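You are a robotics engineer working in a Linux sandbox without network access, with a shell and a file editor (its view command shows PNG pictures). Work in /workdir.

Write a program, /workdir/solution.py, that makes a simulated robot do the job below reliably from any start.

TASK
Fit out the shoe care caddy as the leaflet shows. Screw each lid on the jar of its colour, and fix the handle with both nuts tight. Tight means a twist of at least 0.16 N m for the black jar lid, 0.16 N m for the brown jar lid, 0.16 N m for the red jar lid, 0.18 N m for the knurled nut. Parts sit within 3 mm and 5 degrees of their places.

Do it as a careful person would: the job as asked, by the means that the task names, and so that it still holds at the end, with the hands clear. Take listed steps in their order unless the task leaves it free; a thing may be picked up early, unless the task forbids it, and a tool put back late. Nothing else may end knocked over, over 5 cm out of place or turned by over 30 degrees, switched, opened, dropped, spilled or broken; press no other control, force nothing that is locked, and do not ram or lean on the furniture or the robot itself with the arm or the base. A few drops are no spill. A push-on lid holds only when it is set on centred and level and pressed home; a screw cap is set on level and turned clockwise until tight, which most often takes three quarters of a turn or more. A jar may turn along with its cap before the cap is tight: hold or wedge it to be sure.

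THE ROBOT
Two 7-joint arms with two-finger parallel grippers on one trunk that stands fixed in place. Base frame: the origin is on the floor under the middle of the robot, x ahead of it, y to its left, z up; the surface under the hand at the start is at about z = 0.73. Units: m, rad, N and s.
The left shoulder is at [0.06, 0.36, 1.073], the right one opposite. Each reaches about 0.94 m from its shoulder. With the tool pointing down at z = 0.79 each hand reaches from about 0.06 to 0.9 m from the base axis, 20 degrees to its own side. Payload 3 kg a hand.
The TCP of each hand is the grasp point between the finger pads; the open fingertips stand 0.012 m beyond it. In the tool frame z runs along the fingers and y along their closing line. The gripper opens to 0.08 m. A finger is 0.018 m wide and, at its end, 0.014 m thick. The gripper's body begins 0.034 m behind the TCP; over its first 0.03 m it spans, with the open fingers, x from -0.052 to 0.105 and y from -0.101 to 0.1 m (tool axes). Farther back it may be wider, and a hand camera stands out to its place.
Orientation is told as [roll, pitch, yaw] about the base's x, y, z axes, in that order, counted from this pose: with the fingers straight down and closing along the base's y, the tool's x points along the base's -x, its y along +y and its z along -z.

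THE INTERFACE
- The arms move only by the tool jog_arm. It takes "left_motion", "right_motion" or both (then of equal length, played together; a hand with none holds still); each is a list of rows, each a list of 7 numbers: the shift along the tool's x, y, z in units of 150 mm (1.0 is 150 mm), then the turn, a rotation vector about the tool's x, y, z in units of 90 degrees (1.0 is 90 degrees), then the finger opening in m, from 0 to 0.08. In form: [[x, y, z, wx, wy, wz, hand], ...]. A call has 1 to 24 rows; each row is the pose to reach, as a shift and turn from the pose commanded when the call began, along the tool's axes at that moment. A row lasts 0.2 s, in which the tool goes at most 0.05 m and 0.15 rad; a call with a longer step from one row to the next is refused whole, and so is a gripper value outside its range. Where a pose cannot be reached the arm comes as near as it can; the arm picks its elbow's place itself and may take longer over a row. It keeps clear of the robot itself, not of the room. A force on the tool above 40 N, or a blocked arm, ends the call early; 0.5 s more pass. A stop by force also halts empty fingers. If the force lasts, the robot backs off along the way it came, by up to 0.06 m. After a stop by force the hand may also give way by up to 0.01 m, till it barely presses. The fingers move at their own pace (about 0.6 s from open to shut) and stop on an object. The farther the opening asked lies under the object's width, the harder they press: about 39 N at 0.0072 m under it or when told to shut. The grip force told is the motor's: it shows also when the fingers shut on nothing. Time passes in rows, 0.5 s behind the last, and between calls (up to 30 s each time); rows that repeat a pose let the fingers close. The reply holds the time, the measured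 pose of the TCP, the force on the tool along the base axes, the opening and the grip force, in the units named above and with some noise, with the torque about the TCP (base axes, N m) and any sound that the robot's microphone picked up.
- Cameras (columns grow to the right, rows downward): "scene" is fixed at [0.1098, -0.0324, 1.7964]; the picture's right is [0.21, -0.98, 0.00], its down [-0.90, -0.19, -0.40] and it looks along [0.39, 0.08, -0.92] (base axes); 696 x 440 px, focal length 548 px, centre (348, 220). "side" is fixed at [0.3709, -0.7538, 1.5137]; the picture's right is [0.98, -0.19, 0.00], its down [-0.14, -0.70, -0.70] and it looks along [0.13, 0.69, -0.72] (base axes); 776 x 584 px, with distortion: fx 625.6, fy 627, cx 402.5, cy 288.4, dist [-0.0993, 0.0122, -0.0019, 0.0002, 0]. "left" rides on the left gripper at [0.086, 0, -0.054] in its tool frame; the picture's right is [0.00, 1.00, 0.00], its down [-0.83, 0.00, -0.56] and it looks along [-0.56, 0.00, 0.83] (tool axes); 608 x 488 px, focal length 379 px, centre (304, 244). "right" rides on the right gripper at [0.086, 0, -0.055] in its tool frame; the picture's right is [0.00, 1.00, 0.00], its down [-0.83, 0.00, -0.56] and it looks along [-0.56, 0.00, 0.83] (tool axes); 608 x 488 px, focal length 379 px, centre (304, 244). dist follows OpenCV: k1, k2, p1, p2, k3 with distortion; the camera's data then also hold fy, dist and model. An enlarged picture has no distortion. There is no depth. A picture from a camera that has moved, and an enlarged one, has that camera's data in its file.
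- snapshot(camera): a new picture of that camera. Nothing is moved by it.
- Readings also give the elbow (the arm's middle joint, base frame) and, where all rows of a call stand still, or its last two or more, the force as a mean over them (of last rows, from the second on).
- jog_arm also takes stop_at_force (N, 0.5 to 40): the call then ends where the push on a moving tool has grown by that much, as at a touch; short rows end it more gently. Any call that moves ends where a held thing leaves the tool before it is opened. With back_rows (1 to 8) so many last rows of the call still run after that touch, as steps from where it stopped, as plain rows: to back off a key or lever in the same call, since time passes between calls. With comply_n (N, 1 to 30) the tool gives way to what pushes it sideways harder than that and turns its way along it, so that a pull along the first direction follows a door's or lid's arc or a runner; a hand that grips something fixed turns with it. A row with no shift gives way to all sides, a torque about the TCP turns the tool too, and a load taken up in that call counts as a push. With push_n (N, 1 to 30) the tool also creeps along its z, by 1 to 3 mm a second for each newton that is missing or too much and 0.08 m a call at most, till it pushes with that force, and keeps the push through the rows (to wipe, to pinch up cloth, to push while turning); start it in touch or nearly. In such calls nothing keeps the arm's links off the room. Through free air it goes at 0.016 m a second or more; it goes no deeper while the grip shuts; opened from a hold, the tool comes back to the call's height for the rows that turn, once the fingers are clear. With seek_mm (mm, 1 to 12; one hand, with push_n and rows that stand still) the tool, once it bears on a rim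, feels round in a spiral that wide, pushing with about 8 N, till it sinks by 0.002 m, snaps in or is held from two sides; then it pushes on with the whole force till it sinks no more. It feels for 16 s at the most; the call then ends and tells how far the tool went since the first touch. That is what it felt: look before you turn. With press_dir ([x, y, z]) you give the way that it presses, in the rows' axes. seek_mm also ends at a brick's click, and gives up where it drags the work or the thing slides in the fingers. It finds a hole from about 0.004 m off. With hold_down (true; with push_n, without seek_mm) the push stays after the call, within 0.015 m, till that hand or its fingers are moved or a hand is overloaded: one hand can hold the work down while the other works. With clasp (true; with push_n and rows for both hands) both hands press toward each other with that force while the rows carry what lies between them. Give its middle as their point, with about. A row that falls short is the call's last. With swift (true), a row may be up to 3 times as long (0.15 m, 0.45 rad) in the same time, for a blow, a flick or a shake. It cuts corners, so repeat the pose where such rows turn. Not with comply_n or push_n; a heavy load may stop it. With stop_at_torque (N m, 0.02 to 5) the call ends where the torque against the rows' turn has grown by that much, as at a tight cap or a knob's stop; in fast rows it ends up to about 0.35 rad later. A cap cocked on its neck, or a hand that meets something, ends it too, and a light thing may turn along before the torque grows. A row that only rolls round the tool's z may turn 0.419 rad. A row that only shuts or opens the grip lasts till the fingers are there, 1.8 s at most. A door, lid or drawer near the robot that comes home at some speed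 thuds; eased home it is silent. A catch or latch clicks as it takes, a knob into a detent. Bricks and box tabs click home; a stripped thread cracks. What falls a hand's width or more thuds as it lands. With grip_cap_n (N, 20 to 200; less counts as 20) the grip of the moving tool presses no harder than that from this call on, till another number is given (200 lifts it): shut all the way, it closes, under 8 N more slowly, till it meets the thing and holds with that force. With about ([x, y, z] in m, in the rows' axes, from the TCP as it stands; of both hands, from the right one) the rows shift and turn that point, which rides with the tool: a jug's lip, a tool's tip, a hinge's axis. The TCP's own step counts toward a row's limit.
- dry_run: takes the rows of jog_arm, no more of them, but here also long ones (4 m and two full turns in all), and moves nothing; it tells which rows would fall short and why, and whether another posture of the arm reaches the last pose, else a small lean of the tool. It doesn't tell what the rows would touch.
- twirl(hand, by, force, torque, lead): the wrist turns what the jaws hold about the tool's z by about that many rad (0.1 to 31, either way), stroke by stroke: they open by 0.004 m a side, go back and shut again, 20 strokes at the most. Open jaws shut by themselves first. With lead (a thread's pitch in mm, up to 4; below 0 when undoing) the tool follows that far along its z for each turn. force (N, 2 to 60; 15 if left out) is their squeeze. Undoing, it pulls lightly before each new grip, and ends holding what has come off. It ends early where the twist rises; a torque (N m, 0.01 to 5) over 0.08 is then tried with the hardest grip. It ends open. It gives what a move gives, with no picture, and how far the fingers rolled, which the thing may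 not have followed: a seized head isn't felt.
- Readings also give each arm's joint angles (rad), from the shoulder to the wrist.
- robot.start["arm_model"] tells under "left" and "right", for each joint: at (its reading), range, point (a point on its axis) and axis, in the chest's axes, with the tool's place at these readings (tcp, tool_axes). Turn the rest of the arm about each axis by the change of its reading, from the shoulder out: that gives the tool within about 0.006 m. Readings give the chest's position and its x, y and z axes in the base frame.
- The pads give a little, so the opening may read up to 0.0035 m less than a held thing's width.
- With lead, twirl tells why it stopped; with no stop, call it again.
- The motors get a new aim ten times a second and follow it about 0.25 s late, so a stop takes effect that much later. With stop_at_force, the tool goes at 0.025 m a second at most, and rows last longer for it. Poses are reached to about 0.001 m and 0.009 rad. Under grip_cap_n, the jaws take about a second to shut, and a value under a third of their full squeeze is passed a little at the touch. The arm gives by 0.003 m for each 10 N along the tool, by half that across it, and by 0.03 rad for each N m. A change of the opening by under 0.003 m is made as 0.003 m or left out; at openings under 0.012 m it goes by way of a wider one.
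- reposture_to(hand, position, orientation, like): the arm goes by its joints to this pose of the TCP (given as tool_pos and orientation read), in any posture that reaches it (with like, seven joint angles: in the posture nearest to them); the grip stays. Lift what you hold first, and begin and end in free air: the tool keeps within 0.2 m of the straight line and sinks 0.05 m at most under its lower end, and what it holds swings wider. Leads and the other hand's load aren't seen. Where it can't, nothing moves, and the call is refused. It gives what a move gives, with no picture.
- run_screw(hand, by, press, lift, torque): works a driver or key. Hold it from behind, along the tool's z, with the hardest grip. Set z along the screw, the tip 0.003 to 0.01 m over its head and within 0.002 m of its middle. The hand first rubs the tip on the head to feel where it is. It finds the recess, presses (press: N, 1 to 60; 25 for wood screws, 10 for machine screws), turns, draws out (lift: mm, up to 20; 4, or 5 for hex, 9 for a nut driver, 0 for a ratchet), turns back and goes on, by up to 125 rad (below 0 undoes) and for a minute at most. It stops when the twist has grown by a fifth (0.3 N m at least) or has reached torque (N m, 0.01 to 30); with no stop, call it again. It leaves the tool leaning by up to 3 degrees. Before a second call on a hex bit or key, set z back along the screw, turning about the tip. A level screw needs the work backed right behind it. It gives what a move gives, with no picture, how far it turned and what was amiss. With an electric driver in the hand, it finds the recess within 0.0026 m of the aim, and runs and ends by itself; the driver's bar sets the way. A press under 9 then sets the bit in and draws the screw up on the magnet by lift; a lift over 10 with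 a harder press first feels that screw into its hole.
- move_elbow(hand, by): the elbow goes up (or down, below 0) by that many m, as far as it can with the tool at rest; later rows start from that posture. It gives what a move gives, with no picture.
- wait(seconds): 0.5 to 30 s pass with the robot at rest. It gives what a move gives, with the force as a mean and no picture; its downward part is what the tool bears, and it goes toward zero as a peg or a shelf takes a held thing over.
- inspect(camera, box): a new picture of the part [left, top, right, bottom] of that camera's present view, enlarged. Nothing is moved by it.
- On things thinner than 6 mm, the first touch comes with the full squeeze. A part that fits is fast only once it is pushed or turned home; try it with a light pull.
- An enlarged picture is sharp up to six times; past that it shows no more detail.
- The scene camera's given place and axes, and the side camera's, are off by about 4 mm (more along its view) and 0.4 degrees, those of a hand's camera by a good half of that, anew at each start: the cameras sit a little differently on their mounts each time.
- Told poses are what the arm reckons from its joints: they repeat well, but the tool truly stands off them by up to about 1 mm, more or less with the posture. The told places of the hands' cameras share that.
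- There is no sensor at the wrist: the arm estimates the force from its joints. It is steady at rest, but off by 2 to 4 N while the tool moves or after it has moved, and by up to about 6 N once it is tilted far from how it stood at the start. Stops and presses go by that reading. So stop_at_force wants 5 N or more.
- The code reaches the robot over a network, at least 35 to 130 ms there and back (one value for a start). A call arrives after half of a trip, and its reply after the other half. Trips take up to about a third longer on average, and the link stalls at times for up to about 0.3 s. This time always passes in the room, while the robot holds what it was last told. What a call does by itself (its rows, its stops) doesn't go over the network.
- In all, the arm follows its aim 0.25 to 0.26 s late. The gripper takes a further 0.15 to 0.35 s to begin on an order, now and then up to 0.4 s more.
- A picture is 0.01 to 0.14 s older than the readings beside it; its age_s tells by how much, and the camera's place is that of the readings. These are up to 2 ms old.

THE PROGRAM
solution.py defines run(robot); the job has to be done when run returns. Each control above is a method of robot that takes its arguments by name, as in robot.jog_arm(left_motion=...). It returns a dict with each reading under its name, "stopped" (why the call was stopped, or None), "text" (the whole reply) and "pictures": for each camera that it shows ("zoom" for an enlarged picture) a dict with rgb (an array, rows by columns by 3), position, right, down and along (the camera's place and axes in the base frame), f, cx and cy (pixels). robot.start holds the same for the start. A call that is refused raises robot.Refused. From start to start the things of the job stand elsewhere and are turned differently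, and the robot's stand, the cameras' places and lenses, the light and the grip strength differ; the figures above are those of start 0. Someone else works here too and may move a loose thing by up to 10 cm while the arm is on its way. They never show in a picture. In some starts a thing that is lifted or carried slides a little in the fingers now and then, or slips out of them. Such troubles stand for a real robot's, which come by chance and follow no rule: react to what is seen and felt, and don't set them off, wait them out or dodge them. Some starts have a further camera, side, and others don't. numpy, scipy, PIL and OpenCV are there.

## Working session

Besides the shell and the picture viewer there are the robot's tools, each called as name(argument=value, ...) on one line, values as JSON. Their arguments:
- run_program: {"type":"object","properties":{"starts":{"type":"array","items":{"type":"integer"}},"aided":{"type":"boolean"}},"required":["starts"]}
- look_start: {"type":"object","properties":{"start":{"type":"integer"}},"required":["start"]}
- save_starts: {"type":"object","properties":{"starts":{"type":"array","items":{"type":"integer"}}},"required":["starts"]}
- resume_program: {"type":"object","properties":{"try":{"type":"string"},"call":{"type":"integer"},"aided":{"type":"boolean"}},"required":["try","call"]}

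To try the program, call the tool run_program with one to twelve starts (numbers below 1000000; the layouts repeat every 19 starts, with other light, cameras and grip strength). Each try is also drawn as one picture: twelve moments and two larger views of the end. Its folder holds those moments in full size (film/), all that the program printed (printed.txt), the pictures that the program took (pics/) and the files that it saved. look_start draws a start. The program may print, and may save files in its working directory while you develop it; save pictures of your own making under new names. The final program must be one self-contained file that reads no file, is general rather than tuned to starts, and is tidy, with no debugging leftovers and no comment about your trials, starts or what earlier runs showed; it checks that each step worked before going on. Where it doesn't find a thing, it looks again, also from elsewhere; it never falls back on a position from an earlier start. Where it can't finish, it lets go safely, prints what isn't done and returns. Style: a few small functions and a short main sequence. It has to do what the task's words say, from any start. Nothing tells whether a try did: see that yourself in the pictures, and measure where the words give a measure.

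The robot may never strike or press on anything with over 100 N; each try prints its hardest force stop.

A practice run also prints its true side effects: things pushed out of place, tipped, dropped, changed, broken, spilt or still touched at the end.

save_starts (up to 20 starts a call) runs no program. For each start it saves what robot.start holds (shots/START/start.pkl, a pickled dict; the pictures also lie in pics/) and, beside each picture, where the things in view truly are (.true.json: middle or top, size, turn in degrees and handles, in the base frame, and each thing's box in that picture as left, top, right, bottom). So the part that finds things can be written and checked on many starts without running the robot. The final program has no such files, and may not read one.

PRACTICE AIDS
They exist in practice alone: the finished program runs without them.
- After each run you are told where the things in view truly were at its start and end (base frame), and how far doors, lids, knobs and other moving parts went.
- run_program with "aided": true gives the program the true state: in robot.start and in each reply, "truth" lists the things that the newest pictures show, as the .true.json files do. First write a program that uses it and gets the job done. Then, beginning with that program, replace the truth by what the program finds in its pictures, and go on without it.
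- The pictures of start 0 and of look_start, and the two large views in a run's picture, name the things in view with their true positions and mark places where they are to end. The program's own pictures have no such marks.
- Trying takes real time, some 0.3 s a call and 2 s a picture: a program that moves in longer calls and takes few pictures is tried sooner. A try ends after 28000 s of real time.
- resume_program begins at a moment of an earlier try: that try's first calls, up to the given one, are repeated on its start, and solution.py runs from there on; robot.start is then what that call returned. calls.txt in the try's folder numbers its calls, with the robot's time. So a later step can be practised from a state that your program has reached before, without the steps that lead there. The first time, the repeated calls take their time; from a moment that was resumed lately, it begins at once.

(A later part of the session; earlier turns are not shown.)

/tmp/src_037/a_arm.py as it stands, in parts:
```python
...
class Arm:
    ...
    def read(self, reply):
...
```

```bash
cd /workdir; cat src/h_bench.py
```

```text
# ---------------------------------------------------------------- the bench

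class Bench:
    """The two hands and what they know of the things on the table."""

    def __init__(self, robot):
        self.robot, self.parts = robot, kit()
        self.hands = self.right, self.left = Hand(robot, "right"), Hand(robot, "left")
        self.board = self.caddy = None
        self.shoved, self.offering = False, []

    def things(self, *but):
        return [(CADDY, self.caddy)] + [(part.shape, part.T) for part in self.parts if part not in but and part.T is not None] + self.offering

    def obstacles(self, *but):
        return [(BOARD, self.board), (TABLE, self.board), (RACKS, self.board), *self.things(*but)]

    def beside(self, part, *but):
        """The things that a part cannot be inside of."""
        return self.things(part, *but) + [(RACKS, self.board)] * (part.shape not in (LONG, SHORT, DAUBER))

    def round_lid(self, lid):
        """What stands high enough to be in the way of fingers that turn a lid."""
        return [thing for thing in self.things(lid, lid.on) if thing[0] not in (LONG, SHORT, BRUSH, BLOCK)]

    def goal(self, part):
        """Where the part is to go: on the part that takes it, if there is one."""
        return part.on.T @ inv(part.on.spot) @ part.spot if part.on else self.caddy @ part.spot

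    def over(self, part):
        """Where the part is let go."""
        return moved(self.goal(part), UP * part.drop)

    def use(self, hand):
        """Park the other hand, out of this one's way, unless it holds something."""
        for other in self.hands:
            if other is not hand and other.held is None and np.linalg.norm(other.T[:3, 3] - PARKED[other.side][:3, 3]) > 0.02:
                other.travel(PARKED[other.side], 0.08)
        return hand

    def find_caddy(self):
        hand = self.use(self.right)
        for y in (0, -0.15, 0.1):
            hand.travel(vantage(np.array([0.52, y, TOP]), 0.48, 0, 0.25), 0.08)
            views = [hand.look()]
            guesses = Sweep(views, [0.25, -0.4, TOP], [0.9, 0.4, TOP]).search(CADDY, np.arange(-0.6, 0.61, 0.03), 1)
            share, T = max((fit(CADDY, T, views, 0.005, (0.01, 0.01, 0.001, 0.002, 0.002, 0.05))[::-1] for T in guesses[:4]), key=first)
            if share > 0.65:
                return T
        raise Trouble("the caddy is not to be seen")

    def calibrate(self, hand):
        """From views of the caddy all round, find how the camera sits on the hand and what colour it gives the board."""
        views = self.use(hand).look_round(place(self.caddy, [-0.01, 0, 0.02]), 0.3, self.board)
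        spread = (0.01, 0.01, 0.004, 0.002, 0.002, 0.03)
        for reach in (0.004, 0.002, 0.007):
            for view in views:
                view.T = view.told
            T, share = fit(CADDY, fit(CADDY, self.caddy, views, reach, spread)[0], views, 0.003, spread, mount=(0.002, 0.004))
            if share > 0.7:
                self.board = self.caddy = T
                wood = place(T, np.mgrid[-0.2:0.1:0.02, -0.38:0.38:0.02, 0:1].reshape(3, -1).T)
                hand.wood = np.median(np.vstack([view.tints(wood[view.shows(wood, self.things())]) for view in views]), 0)
                hand.correction = inv(views[0].told) @ views[0].T
                for view in views:
                    view.wood = hand.wood
                return views
        raise Trouble(f"the {hand.side} camera does not agree with itself about the caddy")

    def on_board(self, part, T):
        """Where the middle of the part at this pose is, as x and y in the board's frame."""
        return place(inv(self.board) @ T, part.shape.middle)[:2]

    def look_at(self, x, y, distance, hand=None):
        """Views of a place given in the board's frame, by the hand on that side unless one is named."""
        target = place(self.board, [np.clip(x, -0.2, 0.06), np.clip(y, -0.4, 0.34), 0])
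        return self.use(hand or (self.left if target[1] > 0.02 else self.right)).look_round(target, distance, self.board)

    def sweep(self, views, x=0.0, y=0.0, reach=0.6):
        return Sweep(views, self.board[:3, 3] + [max(x - reach, -0.3), max(y - reach, -0.65), -0.011],
                     self.board[:3, 3] + [min(x + reach, 0.36), min(y + reach, 0.58), 0])

    def survey(self):
        """Find the caddy, then the parts, large ones first."""
        self.board = self.caddy = self.find_caddy()
        for hand, y in zip(self.hands, (-0.28, 0.28)):
            hand.surveyed = self.calibrate(hand) + self.look_at(-0.07, y, 0.41, hand)
        sweep = self.sweep(self.right.surveyed + self.left.surveyed)
        for part in sorted(self.parts, key=lambda part: -part.shape.radius):
            score, T = locate(part, sweep, self.beside(part))
            part.T, part.sure = T if score > 0.4 else None, score > 0.62 and tilt(T) < 0.4

    def spot(self, part, views, guess, reach, *but):
        """The best score and pose for a part, however it may lie, within reach of a guess; `but` are parts of unknown place."""
        others, (x, y) = self.beside(part, *but), self.on_board(part, guess)
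        bare = part.shape is LID and judge(part.on, part.on.T, views, self.things(part, part.on, *but))[0] > 0.58
        apart, maps = others if bare else self.beside(part, part.on, *but), [news(view, others) for view in views]
        hunted = itertools.islice(distinct(part, hunt(part.shape, views, maps, place(self.board, [x, y, 0]), reach)), 12)
        found = [judge(part, T, views, apart) for T in (guess, self.goal(part))] + [locate(part, self.sweep(views, x, y, reach), others)]
        found += [judge(part, T, views, apart if part.shape is LID else others) for T in hunted]

        def merit(score, T):
            novelty = agreement(part.shape, T[None, :3, :3], place(T, [part.shape.middle]), views, maps, 0.003)[0]
            return score + 0.5 * max(novelty - 0.2, 0) - 0.1 * (spacing(part.shape, T, self.obstacles(part)) > 0.006), T

        found = [merit(score, T) for score, T in found if score > 0.2 and spacing(part.shape, T, self.obstacles()[:2]) > -0.004]
        score, T = max(found + [(0.0, guess)], key=first)
        if score < 0.3:
            return 0.0, guess
        best = climb(part, turn_over(part, judge(part, T, views, apart), views, apart), views, apart)
        return max(score, best[0]) if views[0].former else best[0], best[1]

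    def strayed(self, part, views):
        """The other loose parts that the views should show where they were, but do not."""
        return [other for other in self.parts if other is not part and other.T is not None and not other.inside
                and len(nearest(views, other.T[:3, 3], self.things())) > 2 and judge(other, other.T, views, self.things(other, part))[0] < 0.5]

    def leads(self, part):
        """Poses at which a part may be, each with the score that a closer look has to give it."""
        last = self.caddy if part.T is None else part.T
        if part.T is not None:
            yield last, 0.68
        again = (self.use(hand).look_again() for hand in self.hands[::-1 if last[1, 3] > 0.02 else 1])
        anew = (self.look_at(x, y, 0.4) for x in (-0.12, 0.15) for y in (0.3, 0, -0.3))
        for views in itertools.chain(again, anew):
            self.track(views, part)
            score, T = self.spot(part, views, last, 1.0, *self.strayed(part, views))
            if score > 0.45:
                yield T, np.clip(1.2 - score, 0.48, 0.64)

    def search(self, part):
        """Find a part anew, and those next to it that it may have pushed. A place that turns up again needs less proof."""
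        earlier = []
        for guess, enough in self.leads(part):
            views = self.look_at(*self.on_board(part, guess), 0.27)
            self.track(views, part)
            strayed = self.strayed(part, views)
            score, T = self.spot(part, views, guess, part.shape.radius + 0.06, *strayed)
            earlier.append(place(T, part.shape.middle))
            if score + 0.08 * sum(np.linalg.norm(point - earlier[-1]) < 0.005 for point in earlier[:-1]) > enough:
                part.T, part.sure = T, True
                part.inside = part.shape not in (LID, NUT) and self.within(part, 0.009, 12)
                for other in strayed:
                    if np.linalg.norm((other.T - T)[:3, 3]) < 0.15:
                        score, found = self.spot(other, views, other.T, other.shape.radius + 0.05)
                        other.T, other.sure = found if score > 0.5 else other.T, score > 0.68
                return
        raise Trouble(f"the {part.name} is not to be seen")

    def confirm(self, part, guess, views):
        """Measure a part near a guess, whose height and tilt stand unless the views plainly tell otherwise."""
        others = self.things(part, part.on) if part.shape is LID else self.things(part)
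        guess = levelled(guess, part.shape.middle) if tilt(guess) < 0.05 else guess
        T, share = refit(part.shape, guess, views, (0.003, 0.003, 0.0002, 0.002, 0.002, 0.1), (0.005, 0.005, 0.004, 0.05, 0.05, 0.1), others)
        part.sure = share > part.proof
        part.T = T if part.sure else guess
        part.inside = part.inside and part.sure and self.within(part, 0.009, 12)
        if not part.sure:
            part.proof = max(part.proof - 0.06, 0.42)
            raise Trouble(f"the {part.name} is not where it should be")

    def update(self, part, views, *but):
        """Follow a part that may have been slid a little, if the views show it well enough."""
        T, share = fit(part.shape, part.T, views, 0.004, (0.003, 0.003, 0.0002, 0.002, 0.002, 0.05), self.things(part, *but))
        part.T = T if share > 0.5 else part.T

    def shift_caddy(self, T):
        for part in self.parts:
            if part.inside:
                part.T = T @ inv(self.caddy) @ part.T
        self.caddy = T

    def track(self, views, *but, reaches=(0.002, 0.006, 0.015)):
        """Measure the caddy anew, as it may have been shoved, and move along what is in it; tells whether it was seen."""
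        for reach in reaches:
            T, share = fit(CADDY, self.caddy, views, reach, (reach, reach, 0.0005, 0.002, 0.002, 5 * reach), self.things(*but)[1:])
            if share > 0.6:
                self.shift_caddy(T)
                return True
        return False

    def review(self):
        """Measure the caddy and the loose parts in it from all round."""
        views = self.look_at(0, 0, 0.3)
        if not self.track(views):
            self.shift_caddy(self.find_caddy())
            self.track(views)
        self.shoved = False
        for part in self.parts:
            if part.inside and part.shape is BLOCK:
                self.update(part, views)
            elif part.inside and part.shape in (LID, SPONGE, BRUSH, DAUBER):
                with contextlib.suppress(Trouble):
                    self.confirm(part, part.T, views)

    def miss(self, part):
        """The shift and the turn that would take the part's middle to its place in the caddy."""
        goal = self.caddy @ part.spot
        swings = [turn_of((goal @ S)[:3, :3] @ part.T[:3, :3].T) for S in part.turns]
        swing = min(swings, key=np.linalg.norm) if len(swings) < 5 else unit(np.cross(part.T[:3, 2], UP)) * tilt(part.T)
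        return place(goal, part.shape.middle) - place(part.T, part.shape.middle), swing

    def within(self, part, distance, degrees):
        shift, swing = self.miss(part)
        return np.linalg.norm(shift * [1, 1, part.shape is not LID]) < distance and np.linalg.norm(swing) < np.radians(degrees)
```

```bash
cd /workdir; cat src/i_steps.py
```

```text
# ---------------------------------------------------------------- handling

def in_hand(bench, hand, part, views):
    """Measure the held part in the tool frame: it is about as it was, unless it fits plainly better slid between the pads."""
    views = [view.on_tool(bench.things(part)) for view in views]
    shape = SQUEEZED if part.shape is SPONGE and hand.width > 0.05 else part.shape
    firm, free, slides = (0.001, 0.0005, 0.0005, 0.004, 0.006, 0.004), (0.01, 0.001, 0.01, 0.02, 0.15, 0.02), [np.eye(4)]
    if shape is DAUBER:
        shape, free = TIPPED, (0.001, 0.001, 0.002, 0.02, 0.03, 0.02)
        slides = [pose([0, 0, z], turn([0, angle, 0])) for z in (-0.004, 0, 0.004) for angle in (-0.1, -0.05, 0, 0.05, 0.1)]
    hand.held = refit(shape, hand.held, views, firm, free, hinge=inv(hand.held)[:3, 3], motions=slides)[0]
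    part.T = hand.T @ hand.held


def take(bench, part, way):
    """Come up to the part, looking at it on the way, and grip it."""
    hand, hold = bench.use(way.hand), way.hold
    hand.shunned.append(way.take)
    hand.travel(back(way.take, 0.12), hold.gape)
    views = [hand.look()]
    hand.jog(back(way.take, 0.06), rest=1)
    bench.confirm(part, way.take @ inv(hold.T), views + [hand.look()])
    grip = part.T @ hold.T
    if np.linalg.norm(grip[:3, 3] - way.take[:3, 3]) > 0.003 and clearance(grip, hold.gape, bench.obstacles(part)) < 0:
        raise Trouble(f"the {part.name} needs another hold")
    part.sure = part.inside = False
    hand.jog([back(grip, 0.04), grip], stop_at_force=8, rest=1)
    if np.linalg.norm(grip[:3, 3] - hand.T[:3, 3]) > 0.003:
        raise Trouble(f"the fingers met something on their way to the {part.name}")
    hand.jog(hand.T, 0.0, rest=2)
    if not 0.5 * hold.width < hand.opening < hold.width + 0.003:
        raise Trouble(f"the fingers did not close on the {part.name}")
    hand.held, hand.width = inv(hand.T) @ part.T, hold.width
    hand.shunned.pop()
    if part.shape is not DAUBER:
        in_hand(bench, hand, part, [hand.look()])
    return hand


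def halts(part, goal):
    """Tool poses, down to a goal, at which to look at a load; a dauber's tip is told from its hole by the changing background."""
    return [moved(goal, UP * lift) for lift in ((0.034, 0.017, 0) if part.shape is DAUBER else (0,))]


def watch(bench, hand, part, legs):
    """Move the held part leg by leg, with a view after each, and measure it in the hand; gives the views."""
    views = []
    for leg in legs:
        stopped = hand.jog(leg, step=0.025, rest=2)
        part.T = hand.T @ hand.held
        if stopped or hand.opening < 0.002:
            raise Trouble(f"the {part.name} did not get there: {stopped or 'it has left the fingers'}")
        views.append(hand.look())
    in_hand(bench, hand, part, views if part.shape is DAUBER else views[-1:])
    return views


def carry(bench, hand, part, goal):
    """Bring the held part over whatever is in the way and down to a tool pose; gives the views taken on the way down."""
    stops = halts(part, goal)
    return watch(bench, hand, part, [arch(bench, hand, part, stops[0]), *stops[-2:]])


def lower(hand, path, feel=0, short=0.007):
    """Go down a path as far as a touch allows, feeling for the way on within `feel` mm; tells whether at most `short` is left."""
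    tare = hand.force
    hand.jog(path, step=0.005, stop_at_force=10, rest=1)
    if feel and hand.opening > 0.002 and hand.T[2, 3] > path[-1][2, 3] + short:
        hand.jog(hand.T, rest=1, push_n=10, seek_mm=feel, press_dir=(-hand.T[2, :3]).tolist())
        hand.jog(hand.bearing(tare, 0), exact=True)
    return hand.T[2, 3] < path[-1][2, 3] + short


def withdraw(bench, hand, part):
    """Draw the hand off and see where the part has come to rest."""
    views, start, guess = [], hand.T, part.T
    for away in (0.05, 0.12):
        hand.jog(back(start, away), rest=2)
        views.append(hand.look())
    bench.shoved = part.inside and not bench.track(views)
    bench.confirm(part, guess, views)


def let_go(hand, part):
    part.T, hand.held = hand.T @ hand.held, None
    hand.release(hand.width + 0.007)


def way_in(part):
    """The last stretch to a part's spot, as poses in the spot's frame.

    The long divider comes down askew between the studs; a short one is laid against the long one before it meets the front wall."""
    if part.shape is LONG:
        steps = [(0, 38, 0.25), (0, 38, 0)]
    elif part.shape is SHORT:
        steps = [(-2.5, 52, 0), (-2.5, 40, 0), (1.3, 39, 0), (1.3, 27, 0)]
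    else:
        steps = [(0, 1000 * part.drop + height, 0) for height in ((25, 12) if part.shape in (LID, NUT) else (46, 38))]
    return [pose([x / 1000, 0, z / 1000], turn(UP * yaw)) for x, z, yaw in [*steps, (steps[-1][0], 1000 * part.drop, 0)]]


def centre(bench, hand, dauber):
    """Draw the block to its place by a held dauber that stands in it, going past by as much as the dauber can lean."""
    dauber.T = hand.T @ hand.held
    shift = bench.miss(dauber)[0] * [1, 1, 0]
    goal = moved(hand.T, shift)
    if np.linalg.norm(shift) > 0.0012:
        hand.jog(moved(goal, 0.002 * unit(shift)), stop_at_force=10, rest=1)
        hand.settle(goal, 0.0005)


def insert(bench, hand, part, put):
    """Carry the held part to the caddy, lower it onto its spot and let go."""
    facing = min(part.turns, key=lambda S: np.linalg.norm((bench.goal(part) @ S - put @ hand.held)[:3, :3]))
    steps = way_in(part)
    hand.shunned.append(put)
    views = carry(bench, hand, part, bench.goal(part) @ steps[0] @ facing @ inv(hand.held))
    for feel in (3, 4.5, 6):
        for view in views:
            view.screens.append((part.shape, view.told @ inv(MOUNT) @ hand.held))
        bench.shoved = not bench.track(views, part)
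        if bench.shoved:
            raise Trouble("the caddy is not where it was")
        if part.shape is DAUBER:
            bench.update(part.on, views, part)
        path = [bench.goal(part) @ step @ facing @ inv(hand.held) for step in steps]
        ends = (moved(path[-1], UP * lift) for lift in np.arange(15 if part.shape is DAUBER else 5) * 0.001)
        path[-1] = next((T for T in ends if clearance(moved(T, UP * 0.001), hand.opening + 0.004, bench.obstacles(part, part.on)) > 0), None)
        if path[-1] is None:
            raise Trouble(f"the {part.name} sits badly in the fingers")
        hand.jog(path[0])
        hand.settle(path[1])
        if lower(hand, path[2:], feel, 0.003) if part.shape is NUT else lower(hand, path[2:], feel * (part.drop < 0)):
            hand.shunned.pop()
            if part.shape is DAUBER:
                centre(bench, hand, part)
            let_go(hand, part)
            part.T = part.T @ inv(facing)
            part.T[2, 3] = part.T[2, 3] if part.shape in (LID, NUT) else bench.goal(part)[2, 3]
            return
        views = watch(bench, hand, part, halts(part, at_least(hand.T, path[0][2, 3])))
    raise Trouble(f"the {part.name} does not go in")


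def set_down(bench, hand, part, spots):
    """Put the held part on the first of these places that the hand can get to; if it does not get down there, on the next."""
    options = (landings(bench, part, moved(spot, UP * 0.002), Hold(0, inv(hand.held), hand.width, hand.width)) for spot in spots)
    puts = (easiest(hand, poses, hand.width + 0.006, bench.obstacles(part), hand.T)[1] for poses in options)
    for tried, put in enumerate(put for put in puts if put is not None):
        spot = put @ hand.held
        carry(bench, hand, part, moved(put, UP * 0.04))
        if lower(hand, [moved(spot @ inv(hand.held), -UP * 0.004)], short=0.016) or tried:
            let_go(hand, part)
            return withdraw(bench, hand, part)
    raise Trouble(f"there is no room to set the {part.name} down")


def pass_on(bench, giver, part):
    """Hand the held part over to the other hand; gives that hand's way."""
    taker = next(hand for hand in bench.hands if hand is not giver)
    planned = giver.held
    way, offer = handover(bench, part, giver, planned, giver.width, endings(bench, part, taker))
    if offer is None:
        raise Trouble(f"the {part.name} cannot be handed over")
    carry(bench, giver, part, offer)
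    bench.offering = body(giver.T, giver.opening)
    take(bench, part, way._replace(take=part.T @ inv(offer @ planned) @ way.take))
    giver.held, bench.offering = None, []
    giver.release(giver.width + 0.007)
    giver.jog(back(giver.T, 0.12))
    bench.use(taker)
    return way


def slide(bench, part, motion):
    """Press on top of the part with the fingertips and slide it by this motion."""
    middle, obstacles, opening = place(part.T, part.shape.middle), bench.obstacles(part), 0.02 if part.shape is SPONGE else 0.0
    columns = ((pose(middle + UP * height, downward(yaw)) for height in np.arange(TIP, 0.1, 0.0005)) for yaw in np.arange(12) * np.pi / 6)
    poses = [next(T for T in column if clearance(T, opening, [(part.shape, part.T)]) > 0.001) for column in columns]
    options = ranked(bench, [T for T in poses if clearance(motion @ T, opening, obstacles) > 0], opening, obstacles)
    (_, touch), hand = min(((easiest(hand, options, opening, obstacles), hand) for hand in bench.hands), key=lambda pair: pair[0][0])
    if touch is None:
        raise Trouble(f"no hand can get at the {part.name}")
    bench.use(hand).travel(moved(touch, UP * 0.06), opening)
    hand.jog(moved(touch, UP * 0.005), stop_at_force=8, rest=2)
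    tare = hand.force
    hand.jog(moved(hand.T, -UP * 0.007), step=0.002, rest=1)
    for _ in range(2):
        hand.jog(hand.bearing(tare, 6), exact=True, rest=1)
    goal = motion @ hand.T
    if np.linalg.norm((goal - hand.T)[:3, 3]) > 0.006:
        hand.jog(goal, step=0.004, push_n=8)
    elif not hand.jog(goal, step=0.005, stop_at_force=15, rest=1):
        hand.settle(goal, 0.0005)
    hand.jog(moved(hand.T, UP * 0.01), exact=True)
    hand.jog(moved(hand.T, UP * 0.01), 0.06)
    part.T = motion @ part.T
    withdraw(bench, hand, part)


def nudge(bench, part):
    """Slide a part that is nearly in its place the rest of the way."""
    shift, swing = bench.miss(part)
    slide(bench, part, pose(shift * [1, 1, 0]) @ about(place(part.T, part.shape.middle), UP * swing[2]))


def move(bench, part):
    """Take the part and put it on its spot, or first on a place from which that is possible."""
    way, step = route(bench, part)
    if not way.hand:
        shift, part.sure = roomier(bench, part), False
        if shift is None:
            raise Trouble(f"no hand can take the {part.name} as it lies")
        return slide(bench, part, pose(shift))
    seated = part.shape in (LID, NUT) and bench.within(part, 0.011, 8) or part.shape is DAUBER and part.inside
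    hand = take(bench, part, way)
    if step == "stand":
        return set_down(bench, hand, part, standing_spots(bench, part, hand.held))
    if step == "lay":
        return set_down(bench, hand, part, flat_spots(bench, part))
    if step == "pass":
        way = pass_on(bench, hand, part)
    if seated:
        if part.shape is DAUBER:
            centre(bench, hand, part)
        let_go(hand, part)
    else:
        insert(bench, way.hand, part, way.put)
    if part.shape in (LID, NUT):
        (screw_lid if part.shape is LID else screw_nut)(bench, way.hand, part)
    part.inside = True
    withdraw(bench, way.hand, part)


# ---------------------------------------------------------------- screwing

PITCH = 0.004
WIDE = 0.063


def gaze(bench, hand, part):
    """Measure a part that is being screwed on, and the caddy; gives the part's height over its seat."""
    views = [hand.look()]
    bench.track(views, reaches=(0.002,))
    part.T, share = refit(part.shape, levelled(part.T, part.shape.middle), views, (0.002, 0.002, 0.0007, 0.004, 0.004, 0.001),
                          (0.004, 0.004, 0.005, 0.02, 0.02, 0.001), bench.things(part, part.on))
    if share < 0.35:
        raise Trouble(f"the {part.name} is not where it should be")
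    if part.on:
        part.on.T[:2, 3] = part.T[:2, 3]
    return part.T[2, 3] - (bench.caddy @ part.spot)[2, 3]


def lid_hold(bench, point, yaw):
    """The tool pose that holds a lid standing on this point, with the fingertips clear of the dividers."""
    return pose([*point[:2], max(point[2] + 0.0075, bench.caddy[2, 3] + 0.0553) + TIP], downward(yaw))


def window(bench, hand, lid):
    """The yaws, in clockwise order, through which the open hand can turn round the seated lid."""
    def free(angle):
        T = lid_hold(bench, (bench.caddy @ lid.spot)[:3, 3], heading(hand.T) + angle)
        return (hand.range[6, 0] + 0.2 < hand.q[6] - hand.sign * angle < hand.range[6, 1] - 0.2
                and clearance(T, WIDE, bench.round_lid(lid), 0.004) > 0.003)

    runs = [list(run) for clear, run in itertools.groupby(np.arange(2.2, -2.2, -0.03), free) if clear]
    runs = [run for run in runs if len(run) > 7 and run[0] > -0.25 and run[-1] < 0.25]
    if not runs:
        raise Trouble(f"the hand has no room to turn the {lid.name}")
    return heading(hand.T) + np.linspace(runs[0][0], runs[0][-1], 2 + int(len(runs[0]) * 0.22))[:20]


def stroke(bench, hand, lid, yaws, push):
    """Grip the lid, slide its jar to the middle, press and turn, then open and turn back; gives the turn that it counts for."""
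    tare, seat = hand.force, (bench.caddy @ lid.spot)[:3, 3]
    grip, centred = (lid_hold(bench, [*point[:2], lid.T[2, 3]], yaws[0]) for point in (lid.T[:3, 3], seat))
    hand.jog([grip, grip, grip, centred, moved(centred, -UP * GIVE * push)], [WIDE, 0, 0, 0, 0], step=0.004, rest=1, exact=True)
    if abs(hand.opening - 0.055) > 0.003:
        raise Trouble(f"the fingers did not close on the {lid.name}")
    start = hand.bearing(tare, push)
    path = [moved(about(start[:3, 3], UP * angle) @ start, UP * PITCH * angle / (2 * np.pi)) for angle in yaws - yaws[0]]
    stopped = hand.jog(path, rest=1, exact=True, stop_at_torque=0.45)
    turned_by = -turn_of(hand.T[:3, :3] @ start[:3, :3].T)[2]
    lid.T[:3, 3] = *seat[:2], max(lid.T[2, 3] - PITCH * turned_by / (2 * np.pi), seat[2])
    eased = pose([*seat[:2], hand.T[2, 3]], hand.T[:3, :3])
    way_back = [lid_hold(bench, lid.T[:3, 3], yaw) for yaw in (yaws[0] - turned_by / 2, yaws[0])]
    hand.jog([eased, eased, eased, eased, *way_back], [0, 0, WIDE, WIDE, WIDE, WIDE], rest=1, exact=True)
    return max(turned_by, 1.3 if stopped else 0.2)


def screw_lid(bench, hand, lid):
    """Turn the lid till it sinks no more. Near its seat, press so hard that only a tight lid takes the jar along."""
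    hand.jog(lid_hold(bench, lid.T[:3, 3], heading(hand.T)), WIDE, rest=1)
    yaws = window(bench, hand, lid)
    hand.jog([lid_hold(bench, lid.T[:3, 3], yaw) for yaw in np.linspace(heading(hand.T), yaws[0], 3)], rest=1)
    level, idle = gaze(bench, hand, lid), 0.0
    while level > 0.0035 or idle < 2.5:
        if idle > 10 or level > 0.012:
            raise Trouble(f"the {lid.name} does not run down")
        due = idle + 1.25
        while idle < due:
            idle += stroke(bench, hand, lid, yaws, 20 if level <= 0.0035 or idle > 2.5 else 9)
        height = gaze(bench, hand, lid)
        if height < level - 0.0005:
            level, idle = height, 0.0
    for _ in range(3):
        if not bench.within(lid, 0.001, 5):
            stroke(bench, hand, lid, yaws[:1], 0)
            gaze(bench, hand, lid)


def screw_nut(bench, hand, nut):
    """Run the nut down, centring the hand on it between the spells."""
    gaze(bench, hand, nut)
    for spell in range(12):
        hand.jog(pose(nut.T[:3, 3] + UP * nut.holds[0].T[2, 3], downward(heading(hand.T))), rest=1)
        held = inv(hand.T) @ nut.T
        stopped = hand.read(bench.robot.twirl(hand=hand.side, by=9.0 if spell else 5.0, force=15, torque=0.3, lead=1.0))["stopped"]
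        hand.jaws, nut.T = hand.opening, hand.T @ held
        if gaze(bench, hand, nut) < 0.002 and stopped and "torque asked" in stopped:
            return
    raise Trouble("the nut does not get tight")


# ---------------------------------------------------------------- the job

def back_off(bench, part, home=None):
    """Draw the empty hands up, and have a hand that still holds the part set it down: where it came from, or where there is room."""
    bench.offering = []
    for hand in sorted(bench.hands, key=lambda hand: hand.held is not None):
        hand.jog(hand.T, rest=3)
        if hand.held is not None and hand.opening > 0.002:
            homes = [home] if home is not None and tilt(home) < 0.05 else []
            with contextlib.suppress(Trouble, bench.robot.Refused):
                set_down(bench, bench.use(hand), part, itertools.chain(homes, standing_spots(bench, part, hand.held), flat_spots(bench, part)))
        hand.held = None
        if hand.T[2, 3] < ALOFT - 0.03 or hand.T[2, 2] > -0.9:
            hand.jog(hand.T, min(max(hand.jaws, hand.opening + 0.008), 0.08), rest=2)
            hand.jog(back(hand.T, 0.06), stop_at_force=15)


def fit_in(bench, part):
    """Get one part onto its spot, finding it anew after each mishap."""
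    trims, troubles = 0, collections.Counter()
    for _ in range(20):
        home = part.T
        try:
            if bench.shoved:
                bench.review()
            elif not part.sure:
                bench.search(part)
            elif not part.inside:
                move(bench, part)
            elif trims < 3 and not bench.within(part, part.slack, 3.5):
                trims += 1
                (move if part.shape in (LID, NUT, DAUBER) else nudge)(bench, part)
            else:
                shift, swing = bench.miss(part)
                print(f"{part.name}: {1000 * np.linalg.norm(shift):.1f} mm and {np.degrees(np.linalg.norm(swing)):.1f} degrees off its place")
                return
        except (Trouble, bench.robot.Refused) as trouble:
            print(trouble)
            back_off(bench, part, home)
            troubles[str(trouble)] += 1
            if troubles[str(trouble)] > (1 if "not to be seen" in str(trouble) else 4):
                break
    raise Trouble(f"the {part.name} could not be fitted")


def run(robot):
    bench = Bench(robot)
    try:
        bench.survey()
        for index, part in enumerate(bench.parts):
            if part.shape is HANDLE:
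                bench.review()
                for earlier in bench.parts[:index]:
                    if not (earlier.inside and bench.within(earlier, 0.0022, 4)):
                        fit_in(bench, earlier)
            fit_in(bench, part)
    except (Trouble, robot.Refused) as trouble:
        print(f"Stopping: {trouble}. Not done: {', '.join(part.name for part in bench.parts if not part.inside)}.")
    bench.use(None)
```

```bash
cd /workdir; rm -f dev/resume.txt
python3 - <<'E'
p='src/a_arm.py'
s=open(p).read()
if not s.startswith('"""'):
    s='''"""Fits out the shoe care caddy: dividers, jars, lids, sponge, brush, dauber block, daubers, handle and nuts.

Every part is found by fitting a model of its edges to pictures from the hand cameras. It is measured again in the
fingers and after it is let go; a part that is lost or badly placed is searched for and taken anew."""

'''+s
    open(p,'w').write(s)
E
dev/mk.sh log; cp -r src /tmp/src_041; ls runs | tail -5
```

```text
ok
039_start113
039_start114
039_start115
039_start116
040_start116
```

run_program(starts=[117,118,119,120,121,122])

```text
start 117: the program ran to its end; ended at 2053 s after 922 calls; force stops 0; side effects: none; picture: runs/041_start117/film.png
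truly, at the start (base frame, m): long divider middle [0.391, -0.109, 0.763], turned -90.0 degrees; short divider middle [0.423, -0.314, 0.763], turned -90.0 degrees; short divider middle [0.423, -0.356, 0.763], turned -90.0 degrees; short divider middle [0.423, -0.398, 0.763], turned -90.0 degrees; black cream jar middle [0.619, 0.297, 0.762], turned -5.0 degrees; black cream dauber middle [0.338, -0.334, 0.789], turned -90.0 degrees; brown cream jar middle [0.466, 0.296, 0.762], turned -117.0 degrees; brown cream dauber middle [0.338, -0.389, 0.789], turned -90.0 degrees; red cream jar middle [0.29, 0.268, 0.762], turned -12.0 degrees; red cream dauber middle [0.338, -0.444, 0.789], turned -90.0 degrees; dauber block middle [0.513, -0.423, 0.763], turned 85.0 degrees; shine sponge middle [0.674, -0.277, 0.754], turned 90.0 degrees; horsehair brush middle [0.689, -0.166, 0.757], turned -43.0 degrees; caddy handle middle [0.314, -0.122, 0.748], turned -88.0 degrees; black jar lid middle [0.631, 0.173, 0.746], turned 179.0 degrees; brown jar lid middle [0.488, 0.136, 0.748], turned -90.0 degrees
truly, at the end (base frame, m): long divider middle [0.515, -0.107, 0.771], turned -91.0 degrees; short divider middle [0.485, -0.038, 0.771], turned -91.0 degrees; short divider middle [0.483, -0.107, 0.771], turned -91.0 degrees; short divider middle [0.481, -0.176, 0.771], turned -91.0 degrees; black cream jar middle [0.486, -0.001, 0.774], turned 87.0 degrees; black cream dauber middle [0.55, 0.011, 0.809], turned -142.0 degrees; brown cream jar middle [0.483, -0.072, 0.774], turned -14.0 degrees; brown cream dauber middle [0.55, -0.022, 0.809], turned -41.0 degrees; red cream jar middle [0.482, -0.141, 0.774], turned -160.0 degrees; red cream dauber middle [0.549, -0.055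, 0.809], turned -14.0 degrees; dauber block middle [0.55, -0.022, 0.771], turned 88.0 degrees; shine sponge middle [0.482, -0.21, 0.773], turned 89.0 degrees; horsehair brush middle [0.548, -0.16, 0.771], turned -91.0 degrees; caddy handle middle [0.513, -0.107, 0.866], turned -91.0 degrees; black jar lid middle [0.486, -0.001, 0.795], turned 92.0 degrees; brown jar lid middle [0.483, -0.072, 0.795], turned -177.0 degrees
1819s; long divider: 0.9/0.1 | short divider: 1.5/0.4 | short divider: 1.0/0.1 | short divider: 1.3/0.5 | the black jar is not where it should be | black jar: 2.3/0.0 | brown jar: 0.8/0.1 | the fingers met something on their way to the red jar | the fingers met something on their way to the red jar | the red jar is not where it should be | red jar: 0.7/0.1 | black lid: 0.4/0.0 | brown lid: 1.9/1.5 | red lid: 0.7/0.0 | nudge [1.8 1.3 0.3] [ 0.1  0.1 -0.5] | sponge: 0.9/0.4 | brush: 0.4/0.1 | dauber block: 0.5/0.2 | black dauber: 0.5/0.0 | brown dauber: 0.7/0.0 | red dauber: 1.3/0.0 | handle: 0.8/0.1 | nut: 0.7/0.0 | nut: 0.7/0.0

start 118: the program ran to its end; ended at 1660 s after 772 calls; force stops 0; side effects: none; picture: runs/041_start118/film.png
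truly, at the start (base frame, m): long divider middle [0.441, 0.091, 0.763], turned -90.0 degrees; short divider middle [0.473, -0.114, 0.763], turned -90.0 degrees; short divider middle [0.473, -0.156, 0.763], turned -90.0 degrees; short divider middle [0.473, -0.198, 0.763], turned -90.0 degrees; black cream jar middle [0.697, 0.46, 0.76], turned 4.0 degrees; black cream dauber middle [0.388, -0.134, 0.789], turned -90.0 degrees; brown cream jar middle [0.525, 0.469, 0.766], turned -107.0 degrees; brown cream dauber middle [0.388, -0.189, 0.789], turned -90.0 degrees; red cream jar middle [0.358, 0.403, 0.766], turned -88.0 degrees; red cream dauber middle [0.388, -0.244, 0.789], turned -90.0 degrees; dauber block middle [0.558, -0.154, 0.763], turned -90.0 degrees; shine sponge middle [0.715, 0.049, 0.754], turned 52.0 degrees; horsehair brush middle [0.692, -0.261, 0.761], turned 15.0 degrees; caddy handle middle [0.385, 0.091, 0.748], turned -90.0 degrees; black jar lid middle [0.651, 0.324, 0.748], turned -172.0 degrees; brown jar lid middle [0.542, 0.294, 0.748], turned -13.0 degrees
truly, at the end (base frame, m): long divider middle [0.567, 0.093, 0.771], turned -91.0 degrees; short divider middle [0.536, 0.162, 0.771], turned -90.0 degrees; short divider middle [0.535, 0.093, 0.771], turned -91.0 degrees; short divider middle [0.534, 0.024, 0.771], turned -90.0 degrees; black cream jar middle [0.535, 0.197, 0.774], turned 121.0 degrees; black cream dauber middle [0.6, 0.212, 0.809], turned -58.0 degrees; brown cream jar middle [0.535, 0.129, 0.774], turned 5.0 degrees; brown cream dauber middle [0.601, 0.179, 0.809], turned -48.0 degrees; red cream jar middle [0.535, 0.059, 0.774], turned -53.0 degrees; red cream dauber middle [0.6, 0.145, 0.809], turned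 -71.0 degrees; dauber block middle [0.6, 0.178, 0.771], turned -90.0 degrees; shine sponge middle [0.534, -0.01, 0.773], turned 88.0 degrees; horsehair brush middle [0.599, 0.04, 0.771], turned 90.0 degrees; caddy handle middle [0.565, 0.092, 0.866], turned -91.0 degrees; black jar lid middle [0.535, 0.197, 0.795], turned -165.0 degrees; brown jar lid middle [0.535, 0.129, 0.795], turned -46.0 degrees
1269s; long divider: 0.5/0.1 | short divider: 1.3/1.1 | short divider: 1.5/0.1 | short divider: 1.1/0.4 | black jar: 0.8/0.0 | brown jar: 1.0/0.0 | red jar: 1.7/0.0 | black lid: 0.9/0.0 | brown lid: 0.7/0.0 | red lid: 0.7/0.0 | sponge: 0.9/0.5 | brush: 0.9/0.2 | dauber block: 0.6/0.2 | black dauber: 1.0/0.0 | brown dauber: 0.7/0.0 | red dauber: 0.9/0.0 | handle: 0.6/0.2 | nut: 0.9/0.0 | nut: 0.7/0.0

start 119: the program ran to its end; ended at 1904 s after 913 calls; force stops 0; side effects: none; picture: runs/041_start119/film.png
truly, at the start (base frame, m): long divider middle [0.391, 0.041, 0.763], turned -90.0 degrees; short divider middle [0.423, -0.164, 0.763], turned -90.0 degrees; short divider middle [0.423, -0.206, 0.763], turned -90.0 degrees; short divider middle [0.423, -0.248, 0.763], turned -90.0 degrees; black cream jar middle [0.64, 0.364, 0.761], turned 17.0 degrees; black cream dauber middle [0.338, -0.184, 0.789], turned -90.0 degrees; brown cream jar middle [0.53, 0.4, 0.766], turned -108.0 degrees; brown cream dauber middle [0.338, -0.239, 0.789], turned -90.0 degrees; red cream jar middle [0.398, 0.386, 0.766], turned -90.0 degrees; red cream dauber middle [0.338, -0.294, 0.789], turned -90.0 degrees; dauber block middle [0.616, -0.314, 0.763], turned 173.0 degrees; shine sponge middle [0.64, -0.228, 0.762], turned 136.0 degrees; horsehair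 brush middle [0.445, -0.321, 0.763], turned 172.0 degrees; caddy handle middle [0.335, 0.041, 0.748], turned -90.0 degrees; black jar lid middle [0.614, 0.27, 0.748], turned -169.0 degrees; brown jar lid middle [0.488, 0.286, 0.748], turned -90.0 degrees
truly, at the end (base frame, m): long divider middle [0.52, 0.042, 0.771], turned -90.0 degrees; short divider middle [0.488, 0.111, 0.771], turned -90.0 degrees; short divider middle [0.487, 0.042, 0.771], turned -90.0 degrees; short divider middle [0.487, -0.027, 0.771], turned -90.0 degrees; black cream jar middle [0.488, 0.146, 0.774], turned 119.0 degrees; black cream dauber middle [0.553, 0.158, 0.809], turned -56.0 degrees; brown cream jar middle [0.487, 0.077, 0.774], turned -172.0 degrees; brown cream dauber middle [0.553, 0.126, 0.809], turned -58.0 degrees; red cream jar middle [0.487, 0.008, 0.774], turned -34.0 degrees; red cream dauber middle [0.553, 0.093, 0.809], turned -48.0 degrees; dauber block middle [0.553, 0.125, 0.771], turned -91.0 degrees; shine sponge middle [0.487, -0.061, 0.773], turned 180.0 degrees; horsehair brush middle [0.553, -0.011, 0.771], turned 89.0 degrees; caddy handle middle [0.519, 0.041, 0.866], turned -91.0 degrees; black jar lid middle [0.488, 0.146, 0.795], turned 168.0 degrees; brown jar lid middle [0.487, 0.077, 0.795], turned 63.0 degrees
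1449s; long divider: 0.4/0.2 | short divider: 1.3/0.4 | short divider: 1.2/0.2 | short divider: 1.7/0.3 | black jar: 0.1/0.0 | brown jar: 1.1/0.0 | red jar: 1.3/0.0 | black lid: 0.3/0.0 | brown lid: 0.6/0.0 | red lid: 0.8/0.0 | nudge [1.  3.1 0.3] [ 0.1 -0.2 -0.6] | sponge: 0.7/0.3 | brush: 0.6/0.3 | dauber block: 1.0/0.2 | black dauber: 0.6/0.0 | the brown dauber did not get there: stopped in row 4 (left hand): the held thing left the  | brown dauber: 1.2/0.0 | red dauber: 1.9/0.0 | handle: 1.2/0.2 | nut: 0.7/0.0 | the nut did not get there: stopped in row 4 (left hand): the held thing left the tool; the | the fingers met something on their way to the nut | nut: 0.7/0.0

start 120: the program ran to its end; ended at 2161 s after 1049 calls; force stops 0; side effects: none; picture: runs/041_start120/film.png
truly, at the start (base frame, m): long divider middle [0.441, 0.041, 0.763], turned -90.0 degrees; short divider middle [0.473, -0.164, 0.763], turned -90.0 degrees; short divider middle [0.473, -0.206, 0.763], turned -90.0 degrees; short divider middle [0.473, -0.248, 0.763], turned -90.0 degrees; black cream jar middle [0.64, 0.371, 0.766], turned 178.0 degrees; black cream dauber middle [0.388, -0.184, 0.789], turned -90.0 degrees; brown cream jar middle [0.549, 0.429, 0.766], turned 11.0 degrees; brown cream dauber middle [0.388, -0.239, 0.789], turned -90.0 degrees; red cream jar middle [0.462, 0.371, 0.766], turned 77.0 degrees; red cream dauber middle [0.388, -0.294, 0.789], turned -90.0 degrees; dauber block middle [0.624, -0.219, 0.763], turned 153.0 degrees; shine sponge middle [0.712, 0.059, 0.754], turned -148.0 degrees; horsehair brush middle [0.573, -0.311, 0.763], turned 0.0 degrees; caddy handle middle [0.385, 0.041, 0.748], turned -90.0 degrees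; black jar lid middle [0.689, 0.216, 0.744], turned -103.0 degrees; brown jar lid middle [0.53, 0.278, 0.748], turned -122.0 degrees
truly, at the end (base frame, m): long divider middle [0.567, 0.042, 0.771], turned -90.0 degrees; short divider middle [0.535, 0.111, 0.771], turned -90.0 degrees; short divider middle [0.534, 0.042, 0.771], turned -90.0 degrees; short divider middle [0.534, -0.027, 0.771], turned -90.0 degrees; black cream jar middle [0.536, 0.145, 0.774], turned -48.0 degrees; black cream dauber middle [0.6, 0.16, 0.809], turned -49.0 degrees; brown cream jar middle [0.535, 0.077, 0.774], turned -177.0 degrees; brown cream dauber middle [0.6, 0.127, 0.809], turned -64.0 degrees; red cream jar middle [0.535, 0.008, 0.774], turned 150.0 degrees; red cream dauber middle [0.6, 0.094, 0.809], turned -60.0 degrees; dauber block middle [0.6, 0.127, 0.771], turned -90.0 degrees; shine sponge middle [0.534, -0.061, 0.773], turned 89.0 degrees; horsehair brush middle [0.6, -0.012, 0.771], turned -90.0 degrees; caddy handle middle [0.565, 0.042, 0.866], turned -90.0 degrees; black jar lid middle [0.536, 0.145, 0.795], turned 166.0 degrees; brown jar lid middle [0.535, 0.077, 0.795], turned -94.0 degrees
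1558s; the long divider did not get there: stopped in row 4 (right hand): the held thing left the | the long divider did not get there: stopped in row 4 (left hand): the held thing left the  | long divider: 0.2/0.3 | short divider: 1.5/0.1 | short divider: 1.8/0.3 | short divider: 1.6/0.4 | black jar: 0.5/0.0 | brown jar: 0.3/0.0 | red jar: 0.7/0.0 | the black lid is not where it should be | the fingers met something on their way to the black lid | the fingers met something on their way to the black lid | the fingers met something on their way to the black lid | black lid: 0.8/0.0 | brown lid: 2.3/1.6 | red lid: 0.9/0.0 | sponge: 1.2/0.2 | the brush did not get there: stopped in row 4 (right hand): the held thing left the tool;  | brush: 0.5/0.3 | the dauber block did not get there: stopped in row 9 (right hand): the held thing left the | dauber block: 1.3/0.5 | black dauber: 1.6/0.0 | the brown dauber did not get there: stopped in row 12 (right hand): the held thing left th | brown dauber: 1.4/0.0 | red dauber: 0.5/0.0 | handle: 1.0/0.2 | nut: 0.9/0.0 | nut: 0.8/0.0

start 121: the program ran to its end; ended at 1928 s after 928 calls; force stops 0; side effects: none; picture: runs/041_start121/film.png
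truly, at the start (base frame, m): long divider middle [0.341, -0.109, 0.763], turned -90.0 degrees; short divider middle [0.373, -0.314, 0.763], turned -90.0 degrees; short divider middle [0.373, -0.356, 0.763], turned -90.0 degrees; short divider middle [0.373, -0.398, 0.763], turned -90.0 degrees; black cream jar middle [0.532, 0.195, 0.766], turned -90.0 degrees; black cream dauber middle [0.288, -0.334, 0.789], turned -90.0 degrees; brown cream jar middle [0.438, 0.236, 0.766], turned -90.0 degrees; brown cream dauber middle [0.288, -0.389, 0.789], turned -90.0 degrees; red cream jar middle [0.257, 0.268, 0.766], turned 175.0 degrees; red cream dauber middle [0.288, -0.444, 0.789], turned -90.0 degrees; dauber block middle [0.639, -0.243, 0.752], turned 90.0 degrees; shine sponge middle [0.489, -0.367, 0.765], turned -39.0 degrees; horsehair brush middle [0.473, -0.461, 0.763], turned 0.0 degrees; caddy handle middle [0.285, -0.109, 0.748], turned -90.0 degrees; black jar lid middle [0.592, 0.095, 0.743], turned 112.0 degrees; brown jar lid middle [0.448, 0.113, 0.748], turned 75.0 degrees
truly, at the end (base frame, m): long divider middle [0.466, -0.11, 0.771], turned -90.0 degrees; short divider middle [0.433, -0.041, 0.771], turned 90.0 degrees; short divider middle [0.434, -0.11, 0.771], turned -90.0 degrees; short divider middle [0.435, -0.179, 0.771], turned -90.0 degrees; black cream jar middle [0.433, -0.007, 0.774], turned 31.0 degrees; black cream dauber middle [0.499, 0.01, 0.809], turned -150.0 degrees; brown cream jar middle [0.434, -0.076, 0.774], turned 120.0 degrees; brown cream dauber middle [0.499, -0.025, 0.809], turned -19.0 degrees; red cream jar middle [0.435, -0.144, 0.774], turned -63.0 degrees; red cream dauber middle [0.5, -0.057, 0.809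], turned -30.0 degrees; dauber block middle [0.5, -0.024, 0.771], turned 91.0 degrees; shine sponge middle [0.435, -0.214, 0.773], turned 1.0 degrees; horsehair brush middle [0.5, -0.162, 0.771], turned 90.0 degrees; caddy handle middle [0.465, -0.109, 0.866], turned -90.0 degrees; black jar lid middle [0.433, -0.007, 0.795], turned 34.0 degrees; brown jar lid middle [0.434, -0.076, 0.794], turned 158.0 degrees
1468s; long divider: 0.4/0.3 | short divider: 1.1/0.4 | short divider: 0.6/0.4 | the short divider did not get there: it has left the fingers | short divider: 0.6/0.7 | black jar: 0.5/0.0 | the fingers did not close on the brown jar | brown jar: 0.8/0.0 | red jar: 0.1/0.0 | black lid: 0.8/0.0 | brown lid: 2.0/2.1 | red lid: 0.7/0.0 | sponge: 1.0/0.8 | brush: 0.5/0.3 | the dauber block did not get there: stopped in row 5 (right hand): the held thing left the | dauber block: 0.7/0.2 | black dauber: 0.8/0.0 | brown dauber: 0.8/0.0 | red dauber: 0.7/0.0 | handle: 1.1/0.2 | the nut did not get there: stopped in row 4 (left hand): the held thing left the tool; the | nut: 0.5/0.0 | nut: 0.5/0.0

start 122: the program ran to its end; ended at 2581 s after 1226 calls; force stops 0; side effects: none; picture: runs/041_start122/film.png
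truly, at the start (base frame, m): long divider middle [0.341, 0.091, 0.763], turned -90.0 degrees; short divider middle [0.373, -0.114, 0.763], turned -90.0 degrees; short divider middle [0.373, -0.156, 0.763], turned -90.0 degrees; short divider middle [0.373, -0.198, 0.763], turned -90.0 degrees; black cream jar middle [0.6, 0.465, 0.76], turned 3.0 degrees; black cream dauber middle [0.288, -0.134, 0.789], turned -90.0 degrees; brown cream jar middle [0.416, 0.415, 0.766], turned 167.0 degrees; brown cream dauber middle [0.288, -0.189, 0.789], turned -90.0 degrees; red cream jar middle [0.308, 0.447, 0.766], turned -173.0 degrees; red cream dauber middle [0.288, -0.244, 0.789], turned -90.0 degrees; dauber block middle [0.455, -0.13, 0.763], turned 101.0 degrees; shine sponge middle [0.625, 0.011, 0.754], turned -161.0 degrees; horsehair brush middle [0.473, -0.261, 0.763], turned 0.0 degrees; caddy handle middle [0.285, 0.091, 0.748], turned -90.0 degrees; black jar lid middle [0.518, 0.384, 0.748], turned 73.0 degrees; brown jar lid middle [0.438, 0.336, 0.748], turned -90.0 degrees
truly, at the end (base frame, m): long divider middle [0.471, 0.092, 0.771], turned -90.0 degrees; short divider middle [0.438, 0.161, 0.771], turned -90.0 degrees; short divider middle [0.439, 0.092, 0.771], turned -90.0 degrees; short divider middle [0.439, 0.023, 0.771], turned -90.0 degrees; black cream jar middle [0.438, 0.195, 0.774], turned 122.0 degrees; black cream dauber middle [0.503, 0.211, 0.809], turned -44.0 degrees; brown cream jar middle [0.439, 0.128, 0.774], turned 12.0 degrees; brown cream dauber middle [0.503, 0.177, 0.809], turned -41.0 degrees; red cream jar middle [0.439, 0.058, 0.774], turned -154.0 degrees; red cream dauber middle [0.503, 0.144, 0.809], turned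 -40.0 degrees; dauber block middle [0.503, 0.177, 0.771], turned 90.0 degrees; shine sponge middle [0.437, -0.012, 0.773], turned -89.0 degrees; horsehair brush middle [0.504, 0.04, 0.771], turned 90.0 degrees; caddy handle middle [0.469, 0.092, 0.866], turned -90.0 degrees; black jar lid middle [0.438, 0.195, 0.794], turned 63.0 degrees; brown jar lid middle [0.439, 0.128, 0.794], turned -19.0 degrees
2009s; long divider: 0.3/0.2 | short divider: 1.5/0.7 | short divider: 0.6/0.2 | short divider: 1.5/0.2 | black jar: 0.7/0.0 | brown jar: 0.9/0.0 | red jar: 1.1/0.0 | black lid: 0.4/0.0 | brown lid: 1.9/1.6 | the fingers met something on their way to the red lid | red lid: 0.7/0.0 | sponge: 1.6/0.1 | brush: 0.7/0.2 | dauber block: 0.4/0.2 | black dauber: 1.6/0.0 | brown dauber: 1.1/0.0 | red dauber: 1.2/0.0 | handle: 1.4/0.4 | nut: 0.9/0.0 | the nut is not to be seen | the nut is not to be seen | Stopping: the nut could not be fitted. Not done: nut.
```

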